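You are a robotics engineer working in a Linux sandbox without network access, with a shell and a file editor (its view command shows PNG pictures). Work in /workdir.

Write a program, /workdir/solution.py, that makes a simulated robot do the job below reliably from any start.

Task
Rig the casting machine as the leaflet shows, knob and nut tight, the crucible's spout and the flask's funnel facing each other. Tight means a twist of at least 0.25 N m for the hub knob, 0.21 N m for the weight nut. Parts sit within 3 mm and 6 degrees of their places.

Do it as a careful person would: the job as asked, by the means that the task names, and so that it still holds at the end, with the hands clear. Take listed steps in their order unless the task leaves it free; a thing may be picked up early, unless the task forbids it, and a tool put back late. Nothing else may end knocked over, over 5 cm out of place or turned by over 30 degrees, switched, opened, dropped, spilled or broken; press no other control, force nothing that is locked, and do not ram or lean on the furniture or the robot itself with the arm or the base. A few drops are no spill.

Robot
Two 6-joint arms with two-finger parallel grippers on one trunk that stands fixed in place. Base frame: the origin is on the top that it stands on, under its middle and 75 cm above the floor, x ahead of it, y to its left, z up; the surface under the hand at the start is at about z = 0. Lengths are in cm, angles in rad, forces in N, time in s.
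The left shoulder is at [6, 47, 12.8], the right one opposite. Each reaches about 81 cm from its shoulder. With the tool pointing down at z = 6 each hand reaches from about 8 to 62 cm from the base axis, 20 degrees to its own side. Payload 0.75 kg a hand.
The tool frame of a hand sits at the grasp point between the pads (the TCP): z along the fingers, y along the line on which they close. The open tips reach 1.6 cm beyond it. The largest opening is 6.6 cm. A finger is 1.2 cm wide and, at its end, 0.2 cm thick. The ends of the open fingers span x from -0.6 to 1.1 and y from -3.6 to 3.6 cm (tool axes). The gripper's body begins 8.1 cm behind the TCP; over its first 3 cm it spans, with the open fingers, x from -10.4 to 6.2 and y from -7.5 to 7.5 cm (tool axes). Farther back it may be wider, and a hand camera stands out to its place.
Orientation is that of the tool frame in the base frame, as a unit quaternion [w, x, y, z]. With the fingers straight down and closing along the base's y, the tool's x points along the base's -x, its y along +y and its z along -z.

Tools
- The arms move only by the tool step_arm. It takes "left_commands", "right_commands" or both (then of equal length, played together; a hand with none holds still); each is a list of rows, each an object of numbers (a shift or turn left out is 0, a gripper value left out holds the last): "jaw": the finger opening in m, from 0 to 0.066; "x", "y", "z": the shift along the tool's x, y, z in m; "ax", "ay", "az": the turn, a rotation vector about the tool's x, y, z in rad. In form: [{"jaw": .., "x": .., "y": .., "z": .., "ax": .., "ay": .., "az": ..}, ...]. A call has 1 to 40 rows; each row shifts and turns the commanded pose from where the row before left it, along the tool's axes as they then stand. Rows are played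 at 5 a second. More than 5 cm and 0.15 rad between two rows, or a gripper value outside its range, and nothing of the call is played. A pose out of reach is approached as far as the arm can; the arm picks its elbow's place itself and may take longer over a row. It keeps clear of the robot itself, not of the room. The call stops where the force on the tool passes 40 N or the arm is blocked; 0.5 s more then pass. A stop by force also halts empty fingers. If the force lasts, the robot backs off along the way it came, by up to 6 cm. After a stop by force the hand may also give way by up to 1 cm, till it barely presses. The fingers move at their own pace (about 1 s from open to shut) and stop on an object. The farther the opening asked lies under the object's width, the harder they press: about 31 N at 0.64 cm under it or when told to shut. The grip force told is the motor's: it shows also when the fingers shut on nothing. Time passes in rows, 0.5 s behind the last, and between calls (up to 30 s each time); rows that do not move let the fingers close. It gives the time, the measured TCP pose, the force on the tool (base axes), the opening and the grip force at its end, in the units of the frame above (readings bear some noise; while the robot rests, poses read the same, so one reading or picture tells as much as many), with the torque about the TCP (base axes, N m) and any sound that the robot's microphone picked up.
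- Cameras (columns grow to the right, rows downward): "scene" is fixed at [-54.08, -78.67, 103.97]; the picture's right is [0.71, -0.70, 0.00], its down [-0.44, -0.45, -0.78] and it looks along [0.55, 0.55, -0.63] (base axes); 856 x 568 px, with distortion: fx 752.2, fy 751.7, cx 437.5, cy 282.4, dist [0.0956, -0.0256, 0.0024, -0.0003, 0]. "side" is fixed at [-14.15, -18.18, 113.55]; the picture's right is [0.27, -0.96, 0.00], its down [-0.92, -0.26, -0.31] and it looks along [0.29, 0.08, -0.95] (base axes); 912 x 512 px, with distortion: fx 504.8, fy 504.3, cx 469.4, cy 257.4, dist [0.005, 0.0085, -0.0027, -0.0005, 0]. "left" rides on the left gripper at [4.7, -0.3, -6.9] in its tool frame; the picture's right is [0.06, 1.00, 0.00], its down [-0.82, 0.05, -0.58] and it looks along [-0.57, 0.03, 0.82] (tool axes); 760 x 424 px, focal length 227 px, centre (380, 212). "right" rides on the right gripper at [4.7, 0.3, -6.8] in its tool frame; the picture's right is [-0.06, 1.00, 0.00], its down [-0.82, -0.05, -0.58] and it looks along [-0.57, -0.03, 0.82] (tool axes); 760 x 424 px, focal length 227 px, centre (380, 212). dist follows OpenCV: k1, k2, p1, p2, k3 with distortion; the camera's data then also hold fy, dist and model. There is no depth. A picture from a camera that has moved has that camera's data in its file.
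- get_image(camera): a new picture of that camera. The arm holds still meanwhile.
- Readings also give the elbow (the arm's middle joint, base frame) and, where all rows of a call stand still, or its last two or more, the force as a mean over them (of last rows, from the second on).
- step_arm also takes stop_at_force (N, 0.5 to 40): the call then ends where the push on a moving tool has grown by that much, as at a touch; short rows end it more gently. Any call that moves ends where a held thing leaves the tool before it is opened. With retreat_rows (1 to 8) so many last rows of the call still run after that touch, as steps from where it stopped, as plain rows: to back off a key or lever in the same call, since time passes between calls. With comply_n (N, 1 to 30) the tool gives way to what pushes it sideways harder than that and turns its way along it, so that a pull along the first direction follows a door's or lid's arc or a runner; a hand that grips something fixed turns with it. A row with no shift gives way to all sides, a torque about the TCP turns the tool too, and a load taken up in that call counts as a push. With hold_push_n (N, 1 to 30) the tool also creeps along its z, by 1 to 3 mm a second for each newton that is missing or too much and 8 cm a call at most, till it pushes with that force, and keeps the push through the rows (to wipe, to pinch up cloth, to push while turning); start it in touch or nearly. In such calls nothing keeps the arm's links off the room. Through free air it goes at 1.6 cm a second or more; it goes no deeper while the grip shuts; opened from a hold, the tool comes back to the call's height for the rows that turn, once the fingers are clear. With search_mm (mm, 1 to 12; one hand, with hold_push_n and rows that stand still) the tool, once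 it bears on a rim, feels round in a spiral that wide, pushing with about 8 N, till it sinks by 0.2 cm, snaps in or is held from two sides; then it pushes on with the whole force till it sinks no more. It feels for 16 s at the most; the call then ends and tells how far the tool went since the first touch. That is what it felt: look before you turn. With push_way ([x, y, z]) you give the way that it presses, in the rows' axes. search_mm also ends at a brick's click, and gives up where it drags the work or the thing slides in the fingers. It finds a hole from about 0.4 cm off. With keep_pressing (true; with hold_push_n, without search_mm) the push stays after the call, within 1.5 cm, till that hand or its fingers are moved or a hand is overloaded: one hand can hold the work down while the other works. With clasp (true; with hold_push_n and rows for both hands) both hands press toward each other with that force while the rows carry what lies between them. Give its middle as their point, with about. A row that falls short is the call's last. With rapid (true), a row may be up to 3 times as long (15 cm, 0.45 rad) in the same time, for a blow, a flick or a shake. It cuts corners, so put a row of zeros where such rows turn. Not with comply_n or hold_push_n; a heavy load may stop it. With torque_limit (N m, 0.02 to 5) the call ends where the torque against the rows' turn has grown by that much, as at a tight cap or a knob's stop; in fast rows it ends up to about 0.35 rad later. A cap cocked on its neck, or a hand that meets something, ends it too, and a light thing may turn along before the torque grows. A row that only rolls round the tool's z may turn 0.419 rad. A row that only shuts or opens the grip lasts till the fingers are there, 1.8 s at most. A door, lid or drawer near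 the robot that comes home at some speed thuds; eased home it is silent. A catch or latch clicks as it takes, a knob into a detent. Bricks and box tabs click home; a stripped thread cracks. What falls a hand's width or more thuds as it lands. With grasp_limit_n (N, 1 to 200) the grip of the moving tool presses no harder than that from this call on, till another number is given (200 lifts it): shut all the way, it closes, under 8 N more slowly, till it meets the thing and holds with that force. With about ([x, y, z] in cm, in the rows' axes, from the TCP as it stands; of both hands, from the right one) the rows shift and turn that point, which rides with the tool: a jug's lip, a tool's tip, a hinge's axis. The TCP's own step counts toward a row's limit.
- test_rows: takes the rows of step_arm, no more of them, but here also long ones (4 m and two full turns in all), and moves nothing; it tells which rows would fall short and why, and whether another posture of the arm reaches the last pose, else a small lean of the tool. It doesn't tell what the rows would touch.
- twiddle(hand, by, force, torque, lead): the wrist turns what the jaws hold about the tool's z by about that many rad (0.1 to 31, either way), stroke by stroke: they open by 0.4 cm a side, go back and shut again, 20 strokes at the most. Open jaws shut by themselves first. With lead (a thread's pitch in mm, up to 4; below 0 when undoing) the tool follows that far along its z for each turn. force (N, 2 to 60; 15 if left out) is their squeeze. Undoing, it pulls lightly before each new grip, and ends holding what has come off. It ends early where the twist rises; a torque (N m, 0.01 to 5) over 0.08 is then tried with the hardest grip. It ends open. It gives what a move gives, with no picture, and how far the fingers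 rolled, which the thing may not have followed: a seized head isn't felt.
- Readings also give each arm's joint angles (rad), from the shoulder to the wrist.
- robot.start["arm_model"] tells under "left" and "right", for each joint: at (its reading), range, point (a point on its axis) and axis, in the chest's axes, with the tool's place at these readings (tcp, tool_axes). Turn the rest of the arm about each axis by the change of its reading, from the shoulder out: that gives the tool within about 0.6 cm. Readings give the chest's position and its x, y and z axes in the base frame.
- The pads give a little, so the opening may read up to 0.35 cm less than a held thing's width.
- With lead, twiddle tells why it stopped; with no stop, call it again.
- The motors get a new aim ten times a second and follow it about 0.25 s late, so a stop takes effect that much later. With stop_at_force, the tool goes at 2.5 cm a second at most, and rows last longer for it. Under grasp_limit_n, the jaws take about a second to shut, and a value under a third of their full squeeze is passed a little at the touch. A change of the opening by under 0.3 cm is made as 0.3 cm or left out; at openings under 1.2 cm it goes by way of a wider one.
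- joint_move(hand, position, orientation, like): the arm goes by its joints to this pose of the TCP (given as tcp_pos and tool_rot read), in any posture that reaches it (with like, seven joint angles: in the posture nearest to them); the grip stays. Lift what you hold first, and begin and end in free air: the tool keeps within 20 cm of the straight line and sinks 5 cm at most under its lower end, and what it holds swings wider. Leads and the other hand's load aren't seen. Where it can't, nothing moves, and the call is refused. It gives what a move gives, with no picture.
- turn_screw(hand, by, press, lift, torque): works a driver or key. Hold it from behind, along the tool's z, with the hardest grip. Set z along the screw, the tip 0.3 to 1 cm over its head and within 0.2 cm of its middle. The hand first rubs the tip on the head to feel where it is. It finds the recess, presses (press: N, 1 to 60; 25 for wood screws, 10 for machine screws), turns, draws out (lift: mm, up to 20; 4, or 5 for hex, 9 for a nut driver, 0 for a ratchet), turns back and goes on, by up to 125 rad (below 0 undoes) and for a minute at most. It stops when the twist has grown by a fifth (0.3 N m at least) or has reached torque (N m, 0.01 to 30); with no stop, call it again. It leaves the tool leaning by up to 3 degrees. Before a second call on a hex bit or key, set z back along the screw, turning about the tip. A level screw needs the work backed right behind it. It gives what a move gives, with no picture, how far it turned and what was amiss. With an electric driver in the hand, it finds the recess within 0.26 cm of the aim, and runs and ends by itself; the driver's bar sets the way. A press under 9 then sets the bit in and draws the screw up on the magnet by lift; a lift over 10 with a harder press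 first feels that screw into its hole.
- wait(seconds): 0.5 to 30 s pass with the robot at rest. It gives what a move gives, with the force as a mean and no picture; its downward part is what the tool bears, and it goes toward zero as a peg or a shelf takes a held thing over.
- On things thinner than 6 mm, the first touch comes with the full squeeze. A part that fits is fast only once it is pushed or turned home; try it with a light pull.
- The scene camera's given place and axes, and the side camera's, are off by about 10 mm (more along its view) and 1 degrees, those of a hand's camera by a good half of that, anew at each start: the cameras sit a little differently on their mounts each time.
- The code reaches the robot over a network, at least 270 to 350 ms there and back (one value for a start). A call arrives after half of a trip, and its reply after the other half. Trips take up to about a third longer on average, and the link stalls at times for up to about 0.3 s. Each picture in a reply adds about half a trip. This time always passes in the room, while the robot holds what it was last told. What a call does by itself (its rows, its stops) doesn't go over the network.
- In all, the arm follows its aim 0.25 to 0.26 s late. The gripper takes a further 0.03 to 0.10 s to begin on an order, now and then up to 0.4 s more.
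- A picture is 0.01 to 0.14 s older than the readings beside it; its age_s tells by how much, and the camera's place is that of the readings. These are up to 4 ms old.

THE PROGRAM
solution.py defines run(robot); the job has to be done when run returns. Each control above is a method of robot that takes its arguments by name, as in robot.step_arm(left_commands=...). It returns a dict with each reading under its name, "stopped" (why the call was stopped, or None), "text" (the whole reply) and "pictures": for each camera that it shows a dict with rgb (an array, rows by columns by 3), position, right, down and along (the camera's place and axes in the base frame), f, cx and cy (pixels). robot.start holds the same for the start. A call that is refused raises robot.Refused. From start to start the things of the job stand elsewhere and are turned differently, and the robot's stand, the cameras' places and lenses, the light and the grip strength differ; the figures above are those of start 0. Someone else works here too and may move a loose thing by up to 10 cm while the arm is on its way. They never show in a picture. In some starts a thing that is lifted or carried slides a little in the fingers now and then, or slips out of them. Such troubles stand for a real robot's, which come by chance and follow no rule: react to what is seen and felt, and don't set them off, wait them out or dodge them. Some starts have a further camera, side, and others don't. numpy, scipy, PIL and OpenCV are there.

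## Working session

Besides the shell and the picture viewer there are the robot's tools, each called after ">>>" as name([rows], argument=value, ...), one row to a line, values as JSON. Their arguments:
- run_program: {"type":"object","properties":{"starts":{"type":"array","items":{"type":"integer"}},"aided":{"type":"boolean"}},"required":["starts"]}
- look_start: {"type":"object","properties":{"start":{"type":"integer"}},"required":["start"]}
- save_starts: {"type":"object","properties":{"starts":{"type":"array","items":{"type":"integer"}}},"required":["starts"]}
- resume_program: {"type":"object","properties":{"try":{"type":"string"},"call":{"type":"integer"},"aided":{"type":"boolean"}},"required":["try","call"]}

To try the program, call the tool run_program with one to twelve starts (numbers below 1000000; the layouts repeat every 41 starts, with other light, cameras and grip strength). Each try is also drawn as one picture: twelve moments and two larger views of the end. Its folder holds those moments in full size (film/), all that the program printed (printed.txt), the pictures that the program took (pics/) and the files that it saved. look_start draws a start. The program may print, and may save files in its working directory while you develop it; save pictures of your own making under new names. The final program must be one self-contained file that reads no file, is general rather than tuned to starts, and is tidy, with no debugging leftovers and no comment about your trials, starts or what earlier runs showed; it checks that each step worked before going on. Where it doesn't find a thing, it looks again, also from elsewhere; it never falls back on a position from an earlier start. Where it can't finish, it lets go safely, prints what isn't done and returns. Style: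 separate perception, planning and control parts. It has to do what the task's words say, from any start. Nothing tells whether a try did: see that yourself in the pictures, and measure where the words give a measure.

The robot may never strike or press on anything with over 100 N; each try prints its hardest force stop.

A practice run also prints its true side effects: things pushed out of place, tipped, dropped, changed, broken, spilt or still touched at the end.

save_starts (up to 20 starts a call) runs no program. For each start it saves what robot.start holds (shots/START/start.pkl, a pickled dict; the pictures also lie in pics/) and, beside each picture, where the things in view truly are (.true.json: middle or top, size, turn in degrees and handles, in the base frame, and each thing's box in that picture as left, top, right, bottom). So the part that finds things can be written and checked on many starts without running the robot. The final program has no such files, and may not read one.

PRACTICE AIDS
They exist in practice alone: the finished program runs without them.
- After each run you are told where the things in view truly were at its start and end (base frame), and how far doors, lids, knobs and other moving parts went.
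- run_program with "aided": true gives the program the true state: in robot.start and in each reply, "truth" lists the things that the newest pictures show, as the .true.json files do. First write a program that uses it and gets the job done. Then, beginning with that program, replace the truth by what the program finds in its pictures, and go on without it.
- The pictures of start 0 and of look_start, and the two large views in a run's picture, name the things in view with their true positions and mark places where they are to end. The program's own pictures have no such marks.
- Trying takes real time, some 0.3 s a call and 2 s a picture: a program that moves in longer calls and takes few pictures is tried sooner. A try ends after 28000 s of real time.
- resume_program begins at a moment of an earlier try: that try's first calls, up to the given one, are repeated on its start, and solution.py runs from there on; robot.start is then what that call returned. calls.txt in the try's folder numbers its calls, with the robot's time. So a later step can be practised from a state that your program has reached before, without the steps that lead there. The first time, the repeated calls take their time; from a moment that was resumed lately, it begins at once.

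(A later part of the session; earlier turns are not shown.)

```bash
cd /workdir; cat src/p_arm.py; sed -n 1,209p src/c_models.py
```

```text
# ======================================================================================
# Control
# ======================================================================================

class Trouble(Exception):
    """Something did not go as planned."""


class Arm:
    """Moves one arm, making up for the sag and the friction of its soft joints.

    Each joint trails its motor's aim by an amount that depends on the way it last moved, so
    the aim is led by that amount.
    """

    OPEN, PLAY, RUN_UP = 6.6, 0.001, 0.007

    def __init__(self, robot, side):
        self.robot, self.side = robot, side
        self.model = Kinematics(robot.start, side)
        self.read(robot.start)
        self.ways = np.zeros(6)
        self.aim = self.q + self.lead(self.q)
        picture = robot.start["pictures"][side]
        axes = Rotation.from_matrix(np.column_stack([picture[key] for key in ("right", "down", "along")])).as_matrix()
        self.eye = Eye(self.model, inverse(self.model.forward(self.q)[0]) @ pose(picture["position"], axes))

    @property
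    def kin(self):
        return self.eye.kin

    @property
    def tool(self):
        return self.kin.forward(self.q)[0]

    @property
    def roll(self):
        """How far the wrist is rolled; it falls as the tool turns clockwise."""
        return self.model.wrist_angles(self.model.forward(self.q)[0])[1]

    def picture(self):
        return self.robot.get_image(camera=self.side)["pictures"][self.side]

    def read(self, reply):
        """Notes the readings; the joints read coarsely, so the tool's position serves to refine them."""
        self.reply = reply
        q = np.array(reply[self.side + "_joint angles"])[Kinematics.JOINTS]
        tool, slopes = self.model.forward(q)
        slopes, rest = slopes[:3], reply[self.side + "_tcp_pos"] - tool[:3, 3]
        self.q = q + slopes.T @ np.linalg.solve(slopes @ slopes.T + 80 * np.eye(3), rest)
        self.gap = reply[self.side + "_finger_gap"]
        self.force = np.array(reply.get(self.side + "_mean force", reply[self.side + "_contact_force"]))

    def lead(self, q, ways=None):
        """How far each motor's aim leads its joint, if that last turned a way (1 or -1)."""
        load = np.clip(q[1] + 0.15, -0.3, 0.6)
        sag = np.array([0, -13 - 11 * load, -7, 0, -3, 0])
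        return 1e-3 * (sag + (self.ways if ways is None else ways) * np.array([4.5, 7 + 8 * load, 7, 2.2, 2.0, 6.0]))

    def joints_along(self, poses):
        if self.kin.leeway(np.array(poses)).min() < min(0, self.kin.leeway(self.tool)) - 0.5:
            raise Trouble("the %s arm does not reach that far" % self.side)
        return list(itertools.accumulate(poses, lambda q, t: self.kin.solve(t, q), initial=self.q))[1:]

    def aims_for(self, postures):
        """The aims that lead the joints through the postures; notes the way that each joint last turns in them."""
        mark = self.aim - self.lead(self.q)
        for q in postures:
            self.ways = np.where((abs(q - mark) > self.PLAY) & ((q - mark) * self.ways <= 0), np.sign(q - mark), self.ways)
            mark = np.where((q - mark) * self.ways > 0, q, mark)
            yield q + self.lead(q)

    @staticmethod
    def rows(step):
        """A step in the tool's frame as rows that are short enough."""
        shift, rotvec = step[:3, 3], rotvec_of(step)
        count = int(max(np.linalg.norm(shift) / 4.8, np.linalg.norm(rotvec) / 0.148)) + 1
        return [dict(zip(("x", "y", "z", "ax", "ay", "az"),
                         map(float, np.r_[turn(-rotvec * i / count) @ shift / 100, rotvec] / count)))
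                for i in range(count)]

    def send(self, aims, gap=None, rest=4, **options):
        """Gives the motors their aims one after the other; tells why that ended early, if it did."""
        aims = [self.aim, *aims]
        poses = [self.model.forward(aim)[0] for aim in aims]
        rows = [row for a, b in zip(poses, poses[1:]) for row in self.rows(inverse(a) @ b)] or [{}]
        if gap is not None:
            rows[0]["jaw"] = float(min(gap, self.OPEN)) / 100
        rows = [row or {"x": 0.0} for row in rows + [{}] * rest]
        for first in range(0, len(rows), 40):
            try:
                self.read(self.robot.step_arm(**{self.side + "_commands": rows[first:first + 40]}, **options))
            except self.robot.Refused as refusal:
                return str(refusal)
            if self.reply["stopped"] or "out of reach" in self.reply["text"]:
                self.aim, self.ways = self.q, np.zeros(6)
                return self.reply["stopped"] or "out of reach"
        self.aim = aims[-1]
        return ""

    def follow(self, postures, gap=None, rest=4, touching=False):
        """Leads the joints through the postures; if they end in free air, that tells where the motors aim."""
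        stop = self.send(list(self.aims_for(postures)), gap, rest)
        if stop:
            raise Trouble("the %s arm was held up (%s)" % (self.side, stop))
        if not touching:
            self.aim = self.q + self.lead(self.q)

    def trim(self):
        """In free air, no aim lies farther from its joint than friction explains."""
        self.aim = np.clip(self.aim, *(self.q + self.lead(self.q, way) for way in (-1.4, 1.4)))

    def relax(self):
        """Aims the motors at where the joints are, so that the tool pushes no more."""
        self.ways = np.zeros(6)
        self.send([self.q + self.lead(self.q)], rest=2)

    def move(self, goal, step=3.0, **options):
        """Moves the tool along a straight line, at step cm a row."""
        self.follow(self.joints_along(self.kin.path(self.tool, goal, step, 0.105)), **options)

    def retreat(self, way, by, step):
        """Moves the tool a way by a distance, or as far as the arm's reach allows."""
        for distance in np.arange(by, 0, -0.5):
            goal = shifted(self.tool, distance * way)
            if self.kin.leeway(goal) > min(0, self.kin.leeway(self.tool)):
                return self.move(goal, step)

    def approach(self, goal, start, **options):
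        """Comes to goal slowly by way of start, so that each joint arrives from the same side every time."""
        first = self.joints_along(self.kin.path(self.tool, start, 1.5, 0.105))
        last = self.kin.solve(goal, first[-1])
        swept = last - first[-1]
        ways = np.where(swept < -self.PLAY / 2, -1, 1)
        extra = ways * shortfall(ways * swept, self.RUN_UP)
        count = int(np.linalg.norm(goal[:3, 3] - start[:3, 3]) / 0.8) + 3
        shares = 1 - np.linspace(1, 0, count + 1) ** 1.5
        line = self.joints_along([nudged(start, s * difference(goal, start)) for s in shares])
        self.follow(first[:-1] + [line[0] - extra] + [q - (1 - s) * extra for q, s in zip(line, shares)], **options)

    def push(self, aims, rest=2):
        """Sends aims as they are."""
        stop = self.send(aims, rest=rest)
        if stop:
            raise Trouble("the %s arm was held up (%s)" % (self.side, stop))

    def shake(self):
        """Swings the tool a little to and fro in several directions, by the wrist alone."""
        roll, nod = 0.012 * np.eye(6)[3] / np.sin(self.kin.wrist_angles(self.tool)[0]), 0.012 * np.eye(6)[4]
        self.push([self.aim + share * way for way in (nod, roll, 0.7 * (nod + roll), 0.7 * (nod - roll))
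                   for share in (0.5, 1, 0.5, 0, -0.5, -1, -0.5, 0)])

    def dipped(self, q, depth):
        """The posture in which the shoulder alone has lowered the tool by depth."""
        return q - np.eye(6)[1] * depth / self.kin.forward(q)[1][2, 1]


# ======================================================================================
# What the things look like
#
# Each body's origin is the middle of its underside. The machine's x axis runs from the
# spindle toward the flask, and every part's x axis lies that way once it is mounted.
# ======================================================================================

HUB_TOP, SPINDLE_TOP = 6.2, 9.6
SOCKET, SOCKET_TOP = np.array([5.19, -3.65]), 3.55
BAR_THICKNESS, BAR_BALANCE, DRIVE_PIN = 1.2, 3.0, -2.5
STUD, STUD_TOP = -11.5, 6.8
CARRIAGE_AT, CRADLE_AT, PLATE_AT, PIN_SPREAD = 7.2, 14.2, 17.3, 1.4
PIN_HOLES = [pose([x, 0, 0]) for x in (-PIN_SPREAD, PIN_SPREAD)]
CARD_SLOPE, CARD_HEIGHT = 3.0, 27.0
FLASK_END, ROD_SHAFT, PAD = 2.745, 7.7, 0.35
THREAD = 0.15 / (2 * np.pi)
ALONG_X = turn(Y * np.pi / 2)


def base_shape():
    s = Shape(0.2)
    s.lathe([(7.6, 0), (7.6, 0.58)], rims=(0, 1))
    s.lathe([(5.04, 0.58), (4.86, 4.0), (4.5, 4.7), (3.8, 5.0)], limbs=(0,))
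    s.lathe([(3.18, 5.0), (3.18, HUB_TOP - 0.13), (3.05, HUB_TOP)], rims=(1,))
    s.lathe([(0.49, HUB_TOP), (0.49, SPINDLE_TOP - 0.1), (0.39, SPINDLE_TOP)], rims=(2,), limbs=(0,))
    s.lathe([(0.27, HUB_TOP), (0.27, 7.0)], pose([DRIVE_PIN, 0, 0]), rims=(0,), limbs=(0,))
    socket = pose([*SOCKET, 0])
    s.lathe([(0.9, 0.58), (0.9, SOCKET_TOP)], socket, rims=(1,), limbs=(0,), hollows=[s.bore(0.475, 1, SOCKET_TOP, socket)])
    s.circle(0.475, SOCKET_TOP, socket)
    for angle in np.radians([-90, -135, 135, 45]):
        s.circle(0.42, 0.78, pose([6.5 * np.cos(angle), 6.5 * np.sin(angle), 0]))
    return s


def bar_shape():
    s, t, drive = Shape(0.2), BAR_THICKNESS, pose([DRIVE_PIN, 0, 0])
    _, top = s.block((-14.2, -1.81, 0), (PLATE_AT + 0.5, 1.81, t), [s.bore(0.51, 0, t), s.bore(0.31, 0, t, drive)])
    for i in (0, 2, 3):
        s.line(top[i], top[(i + 1) % 4])
    s.circle(0.51, t)
    s.circle(0.31, t, drive)
    bottom, top = s.block((PLATE_AT - 0.03, -2.68, t), (PLATE_AT + 0.48, 2.68, 7.37))
    s.loop(top)
    for a, b in zip(bottom, top):
        s.line(a, b)
    s.lathe([(0.39, t), (0.39, STUD_TOP - 0.08), (0.31, STUD_TOP)], pose([STUD, 0, 0]), rims=(0, 2), limbs=(0,))
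    for x in np.add.outer([CARRIAGE_AT, CRADLE_AT], [-PIN_SPREAD, PIN_SPREAD]).flat:
        s.lathe([(0.285, t), (0.285, t + 0.8)], pose([x, 0, 0]), rims=(0,), limbs=(0,))
    return s


def ring_shape(profile, hole, rims, limbs=(0,), boss=None):
    s, height = Shape(), profile[-1][1]
    s.lathe(profile, rims=rims, limbs=limbs, hollows=[s.bore(hole, 0, height)])
    s.circle(hole, height)
    if boss:
        s.lathe([(boss, 0), (boss, profile[0][1])], rims=(0,), limbs=(0,), hollows=[s.bore(hole, 0, height)])
    return s


def washer_shape():
    return ring_shape([(1.49, 0), (1.49, 0.78), (1.47, 0.8)], 0.57, rims=(2,), limbs=())


def weight_shape():
    return ring_shape([(2.28, 0.05), (2.28, 1.3), (2.24, 1.38)], 0.49, rims=(0, 2))


def knob_shape():
    return ring_shape([(2.0, 0.85), (2.0, 2.05), (1.86, 2.2)], 0.68, rims=(0, 1, 2), boss=1.15)


def nut_shape():
    return ring_shape([(1.48, 0.52), (1.48, 1.55), (1.45, 1.6)], 0.44, rims=(0, 2), boss=0.88)


def with_pin_holes(s):
    for hole in PIN_HOLES:
        s.circle(0.35, 0.9, hole)
    return s


def carriage_shape():
    s = with_pin_holes(Shape())
    s.box_edges(*s.block((-2.4, -2.4, 0), (2.4, 2.4, 0.9), [s.bore(0.35, 0, 0.9, hole) for hole in PIN_HOLES]))
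    s.lathe([(2.22, 0.9), (2.22, 1.77), (2.19, 1.8)], rims=(1,), limbs=(0,), hollows=[s.bore(1.8, 0.9, 1.8)])
    s.circle(1.8, 1.8)
    return s


def cradle_shape():
    s = with_pin_holes(Shape())
    s.block((-2.4, -2.6, 0), (2.4, 2.6, 0.9), [s.bore(0.35, 0, 0.9, hole) for hole in PIN_HOLES])
    section = np.array([(-2.6, 0), (-2.6, 2.7), (-0.82, 0.9), (0.82, 0.9), (2.6, 2.7), (2.6, 0)])
    for way in (-1, 1):
        s.solid(np.array([(x, way * y, z) for x in (-2.4, 2.4) for y, z in ((0.82, 0.9), (2.6, 0.9), (2.6, 2.7))]))
    s.box_edges(np.c_[np.full(6, -2.4), section], np.c_[np.full(6, 2.4), section])
    return s


def flask_shape():
    s = Shape()
    s.lathe([(2.49, -FLASK_END), (2.49, FLASK_END)], pose(rotation=ALONG_X), rims=(0, 1), limbs=(0,))
    return s


def with_spout(s):
    s.lathe([(0.69, 2.3), (0.69, 3.82)], pose([0, 0, 2.82], ALONG_X), rims=(1,), limbs=(0,))
    return s


def crucible_shape():
    s = Shape()
    well = [s.turned([(1.28, 0.68), (2.04, 3.71)], outer=True)]
    s.lathe([(1.57, 0), (1.9, 2.5)], rims=(0,), limbs=(0,), hollows=well)
    s.lathe([(1.9, 2.5), (2.43, 3.67), (2.35, 3.7)], rims=(1,), hollows=well)
    s.circle(2.03, 3.7)
    s.circle(1.28, 0.68)
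    return with_spout(s)


def rod_shape():
    s = Shape()
    s.lathe([(0.7, ROD_SHAFT), (0.7, 9.82), (0.55, 10)], rims=(0, 1), limbs=(0,))
    s.lathe([(0.4, 0.1), (0.4, ROD_SHAFT)], rims=(0,), limbs=(0,))
    s.lathe([(0.3, 0), (0.4, 0.1)])
    return s


def finger_edges(gap):
    """The fingers' sharp outline, in the tool's frame."""
    s = Shape()
    for way in (-1, 1):
        front, back, outer, heel, shin = ([x, way * (gap / 2 + y), z] for x, y, z in (
            (0.865, 0, 1.6), (-0.105, 0, 1.6), (0.865, 0.13, 1.6), (-2.66, 0.72, -5.4), (1.78, 2.225, -3.0)))
        s.line(front, back)
        s.line(back, heel)
        s.line(outer, shin)
    return s


@functools.lru_cache(maxsize=8)
def finger_solids(gap):
    """The fingers, a little enlarged, as far as they block the hand camera's view."""
    blade = [(0.95, -0.06, 1.68), (-0.19, -0.06, 1.68), (0.95, 0.2, 1.68), (-0.19, 0.2, 1.68),
             (-2.76, 0.62, -5.4), (2.3, 0.5, -5.4), (2.4, 3.4, -5.4), (-2.76, 3.4, -5.4)]
    root = [(x, y, z) for y in (0.55, 3.4) for x, z in ((0.4, -3), (1.9, -3.2), (2.5, -3.8), (2.8, -4.6), (2.8, -9),
                                                        (-2.8, -9), (-2.8, -5.5))]
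    s = Shape()
    for way in (-1, 1):
        for corners in (blade, root):
            s.solid((np.array(corners) + [0, gap / 2, 0]) * [1, way, 1])
    return s


def finger_sweep(width, gap):
    """The room that the fingers take as they open from width to gap."""
    s = Shape()
    for way in (-1, 1):
        s.solid(np.array([(x, way * y, z) for back, front, thick, z in ((-0.15, 0.92, 0.2, 1.6), (-1.85, 1.9, 2.3, -3))
                          for x in (back, front) for y in (width / 2, gap / 2 + thick)]))
        s.block((-3.3, way * (width / 2), -8), (2.7, way * (gap / 2 + 2.5), -3))
    return s


def hand_shape():
    """The gripper behind its fingers: rail, camera, the bracket opposite to it, and wrist."""
    s = Shape()
    s.block((-3, -7.5, -11), (2.8, 7.5, -7.9))
    s.block((2, -1.3, -10), (6.5, 1.3, -6.8))
    s.solid(np.array([(x, y, z) for x, z in ((-2, -7.9), (-10.6, -9.8), (-10.6, -16), (-2, -16)) for y in (-3, 3)]))
    s.block((-3.5, -3.5, -24), (3.5, 3.5, -11))
    return s


HAND = hand_shape()
SEEN, BARE, WOOD, RED, GREEN, BLUE, YELLOW, GREY, PALE, DARK = 1 << np.arange(10, dtype=np.uint16)


class Kind:
    """A sort of thing.

    colour is the flag that most of it shows, patch the length and width that it covers at the height
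    level when it stands on the table, period the turn about its z after which it looks the same, and
    steepest the tilt up to which it is sought. If only a small feature tells how it is turned, telltale
    is that feature's shape and the number of turns at which to try it.
    """

    def __init__(self, name, shape, colour, patch, level, period=2 * np.pi, steepest=4.0, count=1, telltale=None):
        self.name, self.shape, self.colour, self.patch, self.level = name, shape, colour, patch, level
        self.period, self.steepest, self.count, self.telltale = period, steepest, count, telltale
        self.core = shape.hulls[0].mean(axis=0)


BASE = Kind("base", base_shape(), GREEN, (13, 13), 0.6)
BAR = Kind("casting arm", bar_shape(), GREY, (30, 3.5), 1.5, steepest=0)
WASHER = Kind("washer", washer_shape(), PALE, (2.6, 2.6), 1.2, period=0, steepest=1.6)
KNOB = Kind("hub knob", knob_shape(), DARK, (3.6, 3.6), 2.0, period=0)
WEIGHT = Kind("weight", weight_shape(), RED, (4, 4), 1.4, period=0, steepest=1.6, count=3)
NUT = Kind("weight nut", nut_shape(), YELLOW, (2.6, 2.6), 1.6, period=0)
CARRIAGE = Kind("carriage", carriage_shape(), BLUE, (4.6, 4.6), 1.2, period=np.pi, telltale=(with_pin_holes(Shape()), 2))
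CRADLE = Kind("cradle", cradle_shape(), DARK, (4.8, 4.8), 1.4, period=np.pi)
FLASK = Kind("flask", flask_shape(), GREY, (5, 5), 2.8, period=np.pi, steepest=1.6)
CRUCIBLE = Kind("crucible", crucible_shape(), GREY, (4.2, 4.2), 3.0, telltale=(with_spout(Shape()), 24))
ROD = Kind("stop rod", rod_shape(), YELLOW, (1.4, 1.4), 9.8, period=0, steepest=1.6)
PARTS = BAR, WEIGHT, CARRIAGE, ROD, NUT, CRUCIBLE, CRADLE, KNOB, FLASK, WASHER
```

```bash
cd /workdir; cat runs/040_start113/log.txt | cut -c1-220 | sed -n 121,200p; ls runs/040_start113 runs/040_start113/film; cat x_dev.py | head -80; cat pv.py
```

```text
runs/040_start113:
calls.txt
film
film.png
log.txt
pics
printed.txt
record.pkl
solution.py

runs/040_start113/film:
00_0s.png
01_26s.png
02_52s.png
03_74s.png
04_119s.png
05_146s.png
06_184s.png
07_230s.png
08_286s.png
09_346s.png
10_411s.png
11_458s.png
import pickle, time, os, traceback, sys
np.set_printoptions(precision=2,suppress=True,linewidth=170)
class EndOfRecord(BaseException): pass
def records(folder):
    with open(folder+'/record.pkl','rb') as f:
        while True:
            try: yield pickle.load(f)
            except EOFError: return
class Refused(Exception): pass
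class Proxy:
    """records the replies; can replay the first calls of an earlier record"""
    def __init__(self,robot,folder=None,upto=10**9,record=True):
        self.robot=robot; self.n=0; self.upto=upto if folder else 0; self.truth={}; self.last=None
        self.Refused=robot.Refused if robot else Refused
        self.old=records(folder) if folder else None
        self.start=next(self.old) if folder else dict(robot.start)
        self.f=open('record.pkl','wb') if record else None
        self.save(self.start); self.note(self.start)
    def save(self,x):
        if self.f: pickle.dump(x,self.f); self.f.flush()
    def note(self,r):
        self.last=r
        if r.get('truth'): self.truth=r['truth']
    def __getattr__(self,name):
        def call(**kw):
            self.n+=1
            if self.n<=self.upto:
                try: oname,okw,r=next(self.old)
                except StopIteration: raise EndOfRecord()
                if oname!=name: print('REPLAY MISMATCH',self.n,oname,name); raise EndOfRecord()
            else:
                if self.robot is None: raise EndOfRecord()
                try: r=dict(getattr(self.robot,name)(**kw))
                except self.robot.Refused as e: r=dict(refused=str(e))
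            self.save((name,kw,r))
            if 'refused' in r: raise self.Refused(r['refused'])
            self.note(r); return r
        return call
PROXY=None; LOGF=sys.stdout
def D(*a):
    if PROXY.n>=PROXY.upto or PROXY.robot is None: print('[%d]'%PROXY.n,*a,flush=True,file=LOGF)
def mmdeg(d): return np.round(d*[10,10,10,57.3,57.3,57.3],1)
def run(robot):
    global PROXY,LOGF
    LOGF=open('log.txt','w')
    cfg=open('/workdir/resume.txt').read().split() if os.path.exists('/workdir/resume.txt') and 'arm_model' not in robot.start or robot.start['clock']>0.5 else []
    PROXY=Proxy(robot,'/workdir/runs/'+cfg[0],int(cfg[1])) if cfg else Proxy(robot)
    t0=time.process_time()
    try: main(PROXY)
    except Exception: traceback.print_exc(file=LOGF); print(traceback.format_exc()[-200:])
    import resource
    print('calls',PROXY.n,'cpu %.0f'%(time.process_time()-t0),'MB',resource.getrusage(0).ru_maxrss//1024)

def state(A): return 'gap %.2f/%.0f F %s Tz %.2f j5 %.2f'%(A.gap,A.reply[A.side+'_finger_force'],np.round(A.force,1),A.reply[A.side+'_ft_torque'][2],A.q[5])
def TRUTH(thing):
    c=[t for t in PROXY.truth if thing.kind.name.split()[-1] == t['name'].split()[-1].replace('counter','')]
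    if not c: return ''
    t=min(c,key=lambda t:np.linalg.norm(thing.middle-t['centre'])); return 'truth',t['centre'],t['yaw'],t['tilt']
# ./py pv.py RUN n1 n2 ... : crops of recorded pictures (turned upright)
import sys,pickle,cv2,numpy as np
def recs(run):
    out=[]
    with open('/workdir/runs/%s/record.pkl'%run,'rb') as f:
        while True:
            try: out.append(pickle.load(f))
            except EOFError: return out
if __name__=='__main__':
    R=recs(sys.argv[1]); ims=[]; w=int(sys.argv[2])
    for n in map(int,sys.argv[3:]):
        p=list(R[n][2]['pictures'].values())[0]['rgb'][:,:,::-1]
        h=min(424,int(w*0.8)); y0=int(np.clip(175-h//2,0,424-h))
        im=p[y0:y0+h,380-w//2:380+w//2][::-1,::-1]; im=cv2.resize(im,(500,int(500*h/w)),interpolation=cv2.INTER_CUBIC)
        cv2.putText(im,str(n),(5,20),0,0.6,(255,255,0),2); ims.append(im)
    while len(ims)%3: ims.append(ims[0]*0)
    cv2.imwrite('/tmp/m.png',np.vstack([np.hstack(ims[i:i+3]) for i in range(0,len(ims),3)]))
```

```bash
cd /workdir; grep -h "at grasp" -B8 runs/03[6-9]_*/log.txt runs/040_*/log.txt | grep -E "=====|at grasp" | awk '/=====/{k=$0} /at grasp/{print k " || " $0}' | grep -E ": casting arm" | sed -e 's/.*cost/cost/' | cut -c1-200 | awk '{print}' | head -70
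```

```text
cost 1.2 (1, 0, 0) 0.0 None [ 23.04 -11.34   1.13] tilt 0.01 || [75] at grasp [ 0.1  0.8  0.8  0.1 -0.2  0.4] gap 4.80/0 F [ 0.3 -0.   0.9] Tz 0.02 j5 2.54
cost 13.4 (1, 36, 0) 0.0 None [18.38 -1.2   0.59] tilt 0.35 || [60] at grasp [-0.9  0.2  0.   0.2 -0.   0. ] gap 4.75/0 F [-0.1  0.5  0.9] Tz 0.01 j5 2.83
cost 0.0 (1, 0, 12) 0.0 None [37.6  -3.07  7.82] tilt 0.11 || [161] at grasp [-0.9  0.4  0.6 -0.1  0.  -0.4] gap 4.79/0 F [0.4 0.6 0.8] Tz -0.03 j5 -0.73
cost 1.2 (1, 0, 12) 0.0 None [22.03 -2.95  0.  ] tilt 0.00 || [105] at grasp [-0.1  0.6 -0.3  0.   0.2 -0.1] gap 4.77/0 F [0.2 0.2 0.6] Tz 0.05 j5 2.75
cost 1.3 (0, 0, 0) 0.0 None [25.16  3.74 -0.01] tilt 0.00 || [59] at grasp [ 2.7  0.2  0.2 -0.3 -0.3  0. ] gap 4.80/0 F [0.2 0.1 0.9] Tz -0.05 j5 -0.53
cost 1.2 (0, 0, 0) 0.0 None [22.83 18.3   1.21] tilt 0.00 || [78] at grasp [ 0.2 -0.   0.3 -0.3 -0.1 -0. ] gap 4.83/0 F [ 0.3 -0.3  1. ] Tz -0.05 j5 -0.48
cost 6.7 (0, 2, 0) None [ 21.72 -11.4    0.  ] [14.65 14.73 -0.01] tilt 0.00 || [75] at grasp [ 0.1  0.2 -0.   0.1 -0.1  0.1] gap 4.80/0 F [ 0.1 -0.1  1. ] Tz -0.03 j5 2.41
cost 1.3 (1, 0, 0) 0.0 None [ 21.55 -11.79  -0.04] tilt 0.00 || [93] at grasp [ 0.2  1.6  2.1  0.3 -0.1 -0.1] gap 4.80/0 F [0.4 0.1 0.8] Tz 0.05 j5 -0.16
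cost 0.0 (1, 0, 12) 0.0 None [37.33 -3.05  7.8 ] tilt 0.06 || [184] at grasp [ 1.6  0.5  0.1  0.2 -0.1  0.3] gap 4.76/0 F [ 0.  -0.1  0.8] Tz 0.00 j5 -0.77
cost 1.3 (1, 0, 12) 0.0 None [29.88  0.04  0.75] tilt 0.09 || [58] at grasp [-0.1  0.6  0.8  0.2 -0.1  0.1] gap 4.77/0 F [0.3 0.6 0.9] Tz -0.02 j5 -0.05
cost 2.8 (0, 2, 12) 0.0 None [24.26  0.78  1.14] tilt 0.01 || [60] at grasp [ 0.4 -0.7  1.5 -0.1 -0.3 -0.2] gap 4.79/0 F [ 0.  -0.6  0.8] Tz -0.01 j5 -0.57
cost 1.2 (0, 0, 0) 0.0 None [31.78 -1.93  1.15] tilt 0.01 || [42] at grasp [-0.  -0.   1.5  0.2 -0.1 -0.2] gap 4.80/0 F [-0.1  0.6  0.8] Tz -0.01 j5 -1.86
cost 1.3 (1, 0, 0) 0.0 None [ 18.47 -12.77   0.59] tilt 0.05 || [58] at grasp [-0.7  0.   0.8  0.1 -0.1 -0.1] gap 4.82/0 F [0.2 0.2 1. ] Tz 0.04 j5 0.19
cost 4.9 (0, 18, 12) 0.0 None [11.79 14.32 -0.02] tilt 0.00 || [59] at grasp [ 0.6  0.5  0.   0.1  0.2 -0.2] gap 4.79/0 F [ 0.1 -0.3  0.9] Tz 0.01 j5 -0.31
cost 1.2 (1, 0, 12) 0.0 None [ 24.04 -12.85   0.56] tilt 0.04 || [41] at grasp [-0.9  0.5  0.8 -0.   0.2  0.5] gap 4.79/0 F [0.1 0.3 0.9] Tz 0.02 j5 2.58
cost 1.2 (1, 0, 12) 0.0 None [17.26 -2.79  1.16] tilt 0.01 || [41] at grasp [ 0.2 -0.4 -0.  -0.3  0.  -0.1] gap 4.81/0 F [ 0.2 -0.2  0.7] Tz 0.03 j5 -0.48
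cost 1.4 (0, 0, 12) 0.0 None [23.3  21.6  -0.03] tilt 0.00 || [60] at grasp [ 0.1  1.4 -0.5  0.2 -0.1  0. ] gap 4.80/0 F [-0.2  0.   0.6] Tz -0.03 j5 1.04
cost 1.3 (0, 0, 12) 0.0 None [20.98 -0.93  0.97] tilt 0.21 || [61] at grasp [-1.1  0.2 -0.6  0.  -0.2 -0. ] gap 4.75/0 F [ 0.  -0.4  0.9] Tz 0.01 j5 -0.90
cost 2.4 (1, 0, 12) 0.0 None [ 16.94 -11.4    0.96] tilt 0.06 || [67] at grasp [-0.2  0.2  0.6 -0.2 -0.   0.2] gap 4.81/0 F [-0.3  0.5  0.9] Tz -0.04 j5 2.78
cost 4.2 (0, 9, 12) 0.0 None [22.7  22.33  0.08] tilt 0.01 || [59] at grasp [-0.2  0.9  1.  -0.3 -0.1 -0.1] gap 4.80/0 F [ 0.2 -0.4  0.8] Tz -0.01 j5 1.12
cost 0.4 (0, 2, 12) 0.0 None [37.67  6.53  6.7 ] tilt 0.11 || [141] at grasp [-0.3 -1.4 -0.1 -0.1 -0.4  0.1] gap 4.80/0 F [ 0.1 -0.3  0.9] Tz 0.03 j5 2.40
cost 2.1 (1, 2, 0) 0.0 None [ 43.23 -17.89   0.38] tilt 0.03 || [59] at grasp [-0.6 -0.8  0.2  0.1 -0.  -0. ] gap 4.76/0 F [0.3 0.2 1. ] Tz 0.01 j5 1.78
cost 4.1 (0, 18, 12) 0.0 None [29.82  2.87  0.59] tilt 0.33 || [59] at grasp [-0.7  0.   0.6  0.1  0.1 -0. ] gap 4.81/0 F [-0.  -0.5  0.8] Tz 0.03 j5 -0.23
cost 5.3 (0, 3, 0) 0.0 None [13.87  5.32  0.02] tilt 0.00 || [59] at grasp [ 0.  -0.1  0.   0.1  0.   0.1] gap 4.80/0 F [-0.4  1.9  0.7] Tz -0.02 j5 -0.92
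cost 1.2 (1, 0, 0) 0.0 None [ 20.41 -13.77   1.24] tilt 0.07 || [95] at grasp [-0.9  0.1  0.4  0.3 -0.1  0.1] gap 4.85/0 F [0.1 0.4 0.8] Tz 0.02 j5 -0.44
cost 4.1 (1, 1, 12) 0.0 None [16.26  0.92 -0.06] tilt 0.01 || [108] at grasp [ 0.  -0.  -0.6 -0.1  0.4  0.1] gap 4.79/0 F [-0.2 -1.9  0.2] Tz -0.03 j5 -0.27
cost 13.7 (0, 18, 0) 0.0 None [46.44  7.4   0.39] tilt 0.23 || [59] at grasp [ 0.3 -0.1  0.8 -0.1  0.1 -0.1] gap 4.81/0 F [-0.   0.1  0.7] Tz 0.03 j5 2.41
cost 1.2 (0, 0, 0) 0.0 None [24.16 10.31  1.  ] tilt 0.12 || [78] at grasp [-0.6  0.3 -1.2  0.2  0.2 -0.4] gap 4.79/0 F [0.1 0.4 0.8] Tz 0.03 j5 -0.60
cost 1.4 (0, 0, 12) 0.0 None [22.34  8.74  1.19] tilt 0.00 || [59] at grasp [-0.7  0.8  0.6  0.1  0.2  0. ] gap 4.79/0 F [ 0.4 -0.3  0.6] Tz -0.05 j5 2.76
cost 1.6 (0, 0, 0) 0.0 None [15.56 13.31  1.17] tilt 0.07 || [78] at grasp [-0.6 -0.2  0.5 -0.1 -0.1 -0.1] gap 4.80/0 F [ 0.1 -0.1  0.9] Tz -0.04 j5 0.09
cost 6.6 (1, 20, 0) 0.0 None [15.77 -2.54  0.94] tilt 0.23 || [76] at grasp [-1.4 -0.9 -0.1 -0.  -0.1  0.1] gap 4.75/0 F [0.2 0.4 0.6] Tz 0.01 j5 2.74
cost 8.4 (0, 3, 12) None [56.5 43.9  0. ] [12.28  0.07  0.04] tilt 0.00 || [111] at grasp [ 0.3 -1.6 -0.1 -0.1 -0.  -0.4] gap 4.80/0 F [-0.7  2.   0.7] Tz -0.04 j5 -0.96
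cost 1.1 (0, 0, 12) 0.0 None [56.66 43.69  0.07] tilt 0.00 || [129] at grasp [ 0.8 -0.1 -1.  -0.1 -0.2  0.1] gap 4.77/0 F [0.4 0.  0.7] Tz -0.02 j5 -1.00
cost 2.7 (0, 2, 12) 0.0 None [24.25  0.77  1.14] tilt 0.01 || [59] at grasp [-0.3  0.1  1.  -0.2 -0.1 -0. ] gap 4.81/0 F [ 0.  -0.5  0.8] Tz -0.01 j5 -0.57
cost 5.1 (1, 18, 0) 0.0 None [29.49 -5.38  1.12] tilt 0.10 || [41] at grasp [-1.  -0.8 -0.4  0.  -0.1 -0.1] gap 4.81/0 F [-0.1  0.1  0.8] Tz 0.02 j5 -0.10
cost 0.0 (1, 0, 12) 0.0 None [38.23 -3.3   7.9 ] tilt 0.12 || [96] at grasp [0.4 0.2 0.2 0.  0.  0.1] gap 4.77/0 F [0.2 0.  0.9] Tz -0.03 j5 -0.78
cost 19.1 (0, 21, 0) 0.0 None [19.09  0.2   1.15] tilt 0.27 || [60] at grasp [-0.  -0.5  0.   0.2  0.2  0. ] gap 4.80/0 F [-0.8  2.   0.4] Tz 0.01 j5 -0.72
cost 2.4 (0, 2, 12) 0.0 None [27.67  3.49  0.53] tilt 0.01 || [81] at grasp [-1.6 -0.1  1.2 -0.3 -0.2  0.1] gap 4.83/0 F [ 0.  -0.6  0.7] Tz 0.01 j5 -0.39
cost 2.7 (1, 2, 0) 0.0 None [20.55 -7.01  1.18] tilt 0.00 || [79] at grasp [ 0.1  0.1  0.2  0.3  0.2 -0.3] gap 4.80/0 F [-0.   0.3  0.7] Tz 0.00 j5 -0.18
cost 6.5 (1, 20, 0) 0.0 None [15.79 -2.51  0.94] tilt 0.23 || [76] at grasp [-0.4 -1.2 -0.1  0.1 -0.2  0.3] gap 4.75/0 F [ 0.2 -0.2  0.7] Tz 0.02 j5 2.74
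cost 8.4 (0, 3, 12) None [52.12 46.88  0.  ] [12.3   0.07  0.04] tilt 0.00 || [95] at grasp [-0.2  0.5  0.6  0.  -0.2  0.2] gap 4.77/0 F [-0.5  2.1  0.5] Tz -0.01 j5 -0.94
cost 1.1 (0, 0, 12) 0.0 None [52.25 46.92  0.04] tilt 0.00 || [113] at grasp [ 0.4  0.2  2.1  0.  -0.4 -0. ] gap 4.77/0 F [0.2 0.3 0.8] Tz 0.02 j5 -0.79
cost 9.1 (0, 3, 12) None [25.38 56.12  0.  ] [12.91  2.03 -0.02] tilt 0.00 || [78] at grasp [-0.6 -0.8  0.2 -0.2  0.1  0.2] gap 4.79/0 F [-0.   1.4  0.6] Tz 0.00 j5 -0.85
cost 0.9 (0, 0, 12) 0.0 None [25.5  56.06  0.16] tilt 0.01 || [96] at grasp [ 0.4 -1.4 -0.9  0.  -0.1  0.1] gap 4.76/0 F [ 0.5 -0.2  0.9] Tz 0.03 j5 2.05
cost 2.3 (1, 2, 0) 0.0 None [23.34  2.61  1.18] tilt 0.00 || [41] at grasp [ 0.3  0.3 -1.1  0.3 -0.   0.3] gap 4.79/0 F [-0.   0.2  0.7] Tz -0.01 j5 2.59
cost 2.7 (1, 1, 12) 0.0 None [17.44  3.19  1.15] tilt 0.00 || [58] at grasp [ 0.3 -0.1 -0.5  0.1 -0.1  0. ] gap 4.82/0 F [0.3 0.4 0.7] Tz 0.02 j5 -0.32
cost 1.2 (0, 0, 0) 0.0 None [24.47 29.39  1.21] tilt 0.00 || [60] at grasp [-0.4 -0.3 -0.2 -0.3  0.1 -0.1] gap 4.83/0 F [ 0.4 -0.2  0.8] Tz -0.01 j5 -0.44
cost 9.3 (0, 3, 12) 0.0 None [11.68  4.34  0.58] tilt 0.04 || [58] at grasp [-0.4 -0.4  1.3 -0.   0.  -0.3] gap 4.83/0 F [-0.2  1.7  0.5] Tz 0.00 j5 -0.81
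cost 1.3 (0, 0, 0) 0.0 None [47.82 52.2  -0.02] tilt 0.01 || [82] at grasp [-0.6 -1.6 -0.8 -0.2  0.  -0.1] gap 4.78/0 F [0.  0.1 0.8] Tz -0.04 j5 2.40
cost 2.5 (1, 0, 0) 0.0 None [ 20.11 -15.62  -0.07] tilt 0.00 || [78] at grasp [-0.   1.5  6.4  0.3 -0.1 -0.2] gap 4.67/0 F [ 0.3 -6.  16.4] Tz 0.03 j5 -1.95
cost 2.9 (1, 0, 12) 0.0 None [ 20.04 -15.58  -0.02] tilt 0.00 || [84] at grasp [ 0.9 -0.2  6.4  0.2 -0.2  0.4] gap 4.94/3 F [-1.7 -5.4 24.8] Tz 0.03 j5 1.14
cost 5.7 (1, 0, 0) 0.0 None [ 20.06 -15.62  -0.  ] tilt 0.00 || [90] at grasp [ 0.9 -0.3  5.9  0.5 -0.2 -0.1] gap 4.67/0 F [-1.4 -6.2 17.5] Tz -0.03 j5 -1.96
cost 6.4 (1, 0, 12) 0.0 None [ 20.05 -15.58  -0.02] tilt 0.00 || [96] at grasp [ 0.9  0.5  6.2 -0.  -0.1  0.1] gap 4.94/2 F [-0.8 -4.7 21.6] Tz -0.02 j5 1.14
cost 9.6 (1, 0, 0) 0.0 None [ 20.08 -15.61  -0.03] tilt 0.00 || [102] at grasp [ 1.6  0.6  5.8 -0.  -0.3  0.3] gap 4.71/0 F [ 0.4 -5.2 16.1] Tz 0.05 j5 -1.96
cost 10.3 (1, 0, 12) 0.0 None [ 20.04 -15.6    0.01] tilt 0.00 || [108] at grasp [ 0.8 -0.3  6.5  0.1  0.  -0. ] gap 4.94/2 F [ 0.1 -4.3 19.6] Tz 0.01 j5 1.14
cost 12.5 (1, 3, 0) None [ 22.5 -60.5   0. ] [ 20.07 -15.63  -0.02] tilt 0.00 || [114] at grasp [ 2.   0.5  4.3  0.1 -0.1 -0. ] gap 4.86/1 F [ 3.6 -0.4 12.5] Tz 0.05 j5 -2.45
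cost 7.4 (1, 1, 12) 0.0 None [ 22.51 -60.5    0.03] tilt 0.01 || [133] at grasp [ 0.8 -1.8  4.6 -0.2 -0.1  0.3] gap 4.71/0 F [-2.6  0.  22.7] Tz -0.02 j5 -2.64
cost 7.1 (1, 2, 0) 0.0 None [ 22.54 -60.4    0.02] tilt 0.01 || [139] at grasp [-0.3 -1.5  6.9 -0.7 -0.1 -0.4] gap 4.86/2 F [-3.8  0.2 26.8] Tz -0.05 j5 0.46
cost 11.3 (1, 2, 0) 0.0 None [ 22.47 -60.39  -0.02] tilt 0.00 || [145] at grasp [-1.  -2.9  6.8 -0.2  0.2 -0.3] gap 4.86/2 F [-3.3  0.6 28.3] Tz -0.04 j5 0.44
```

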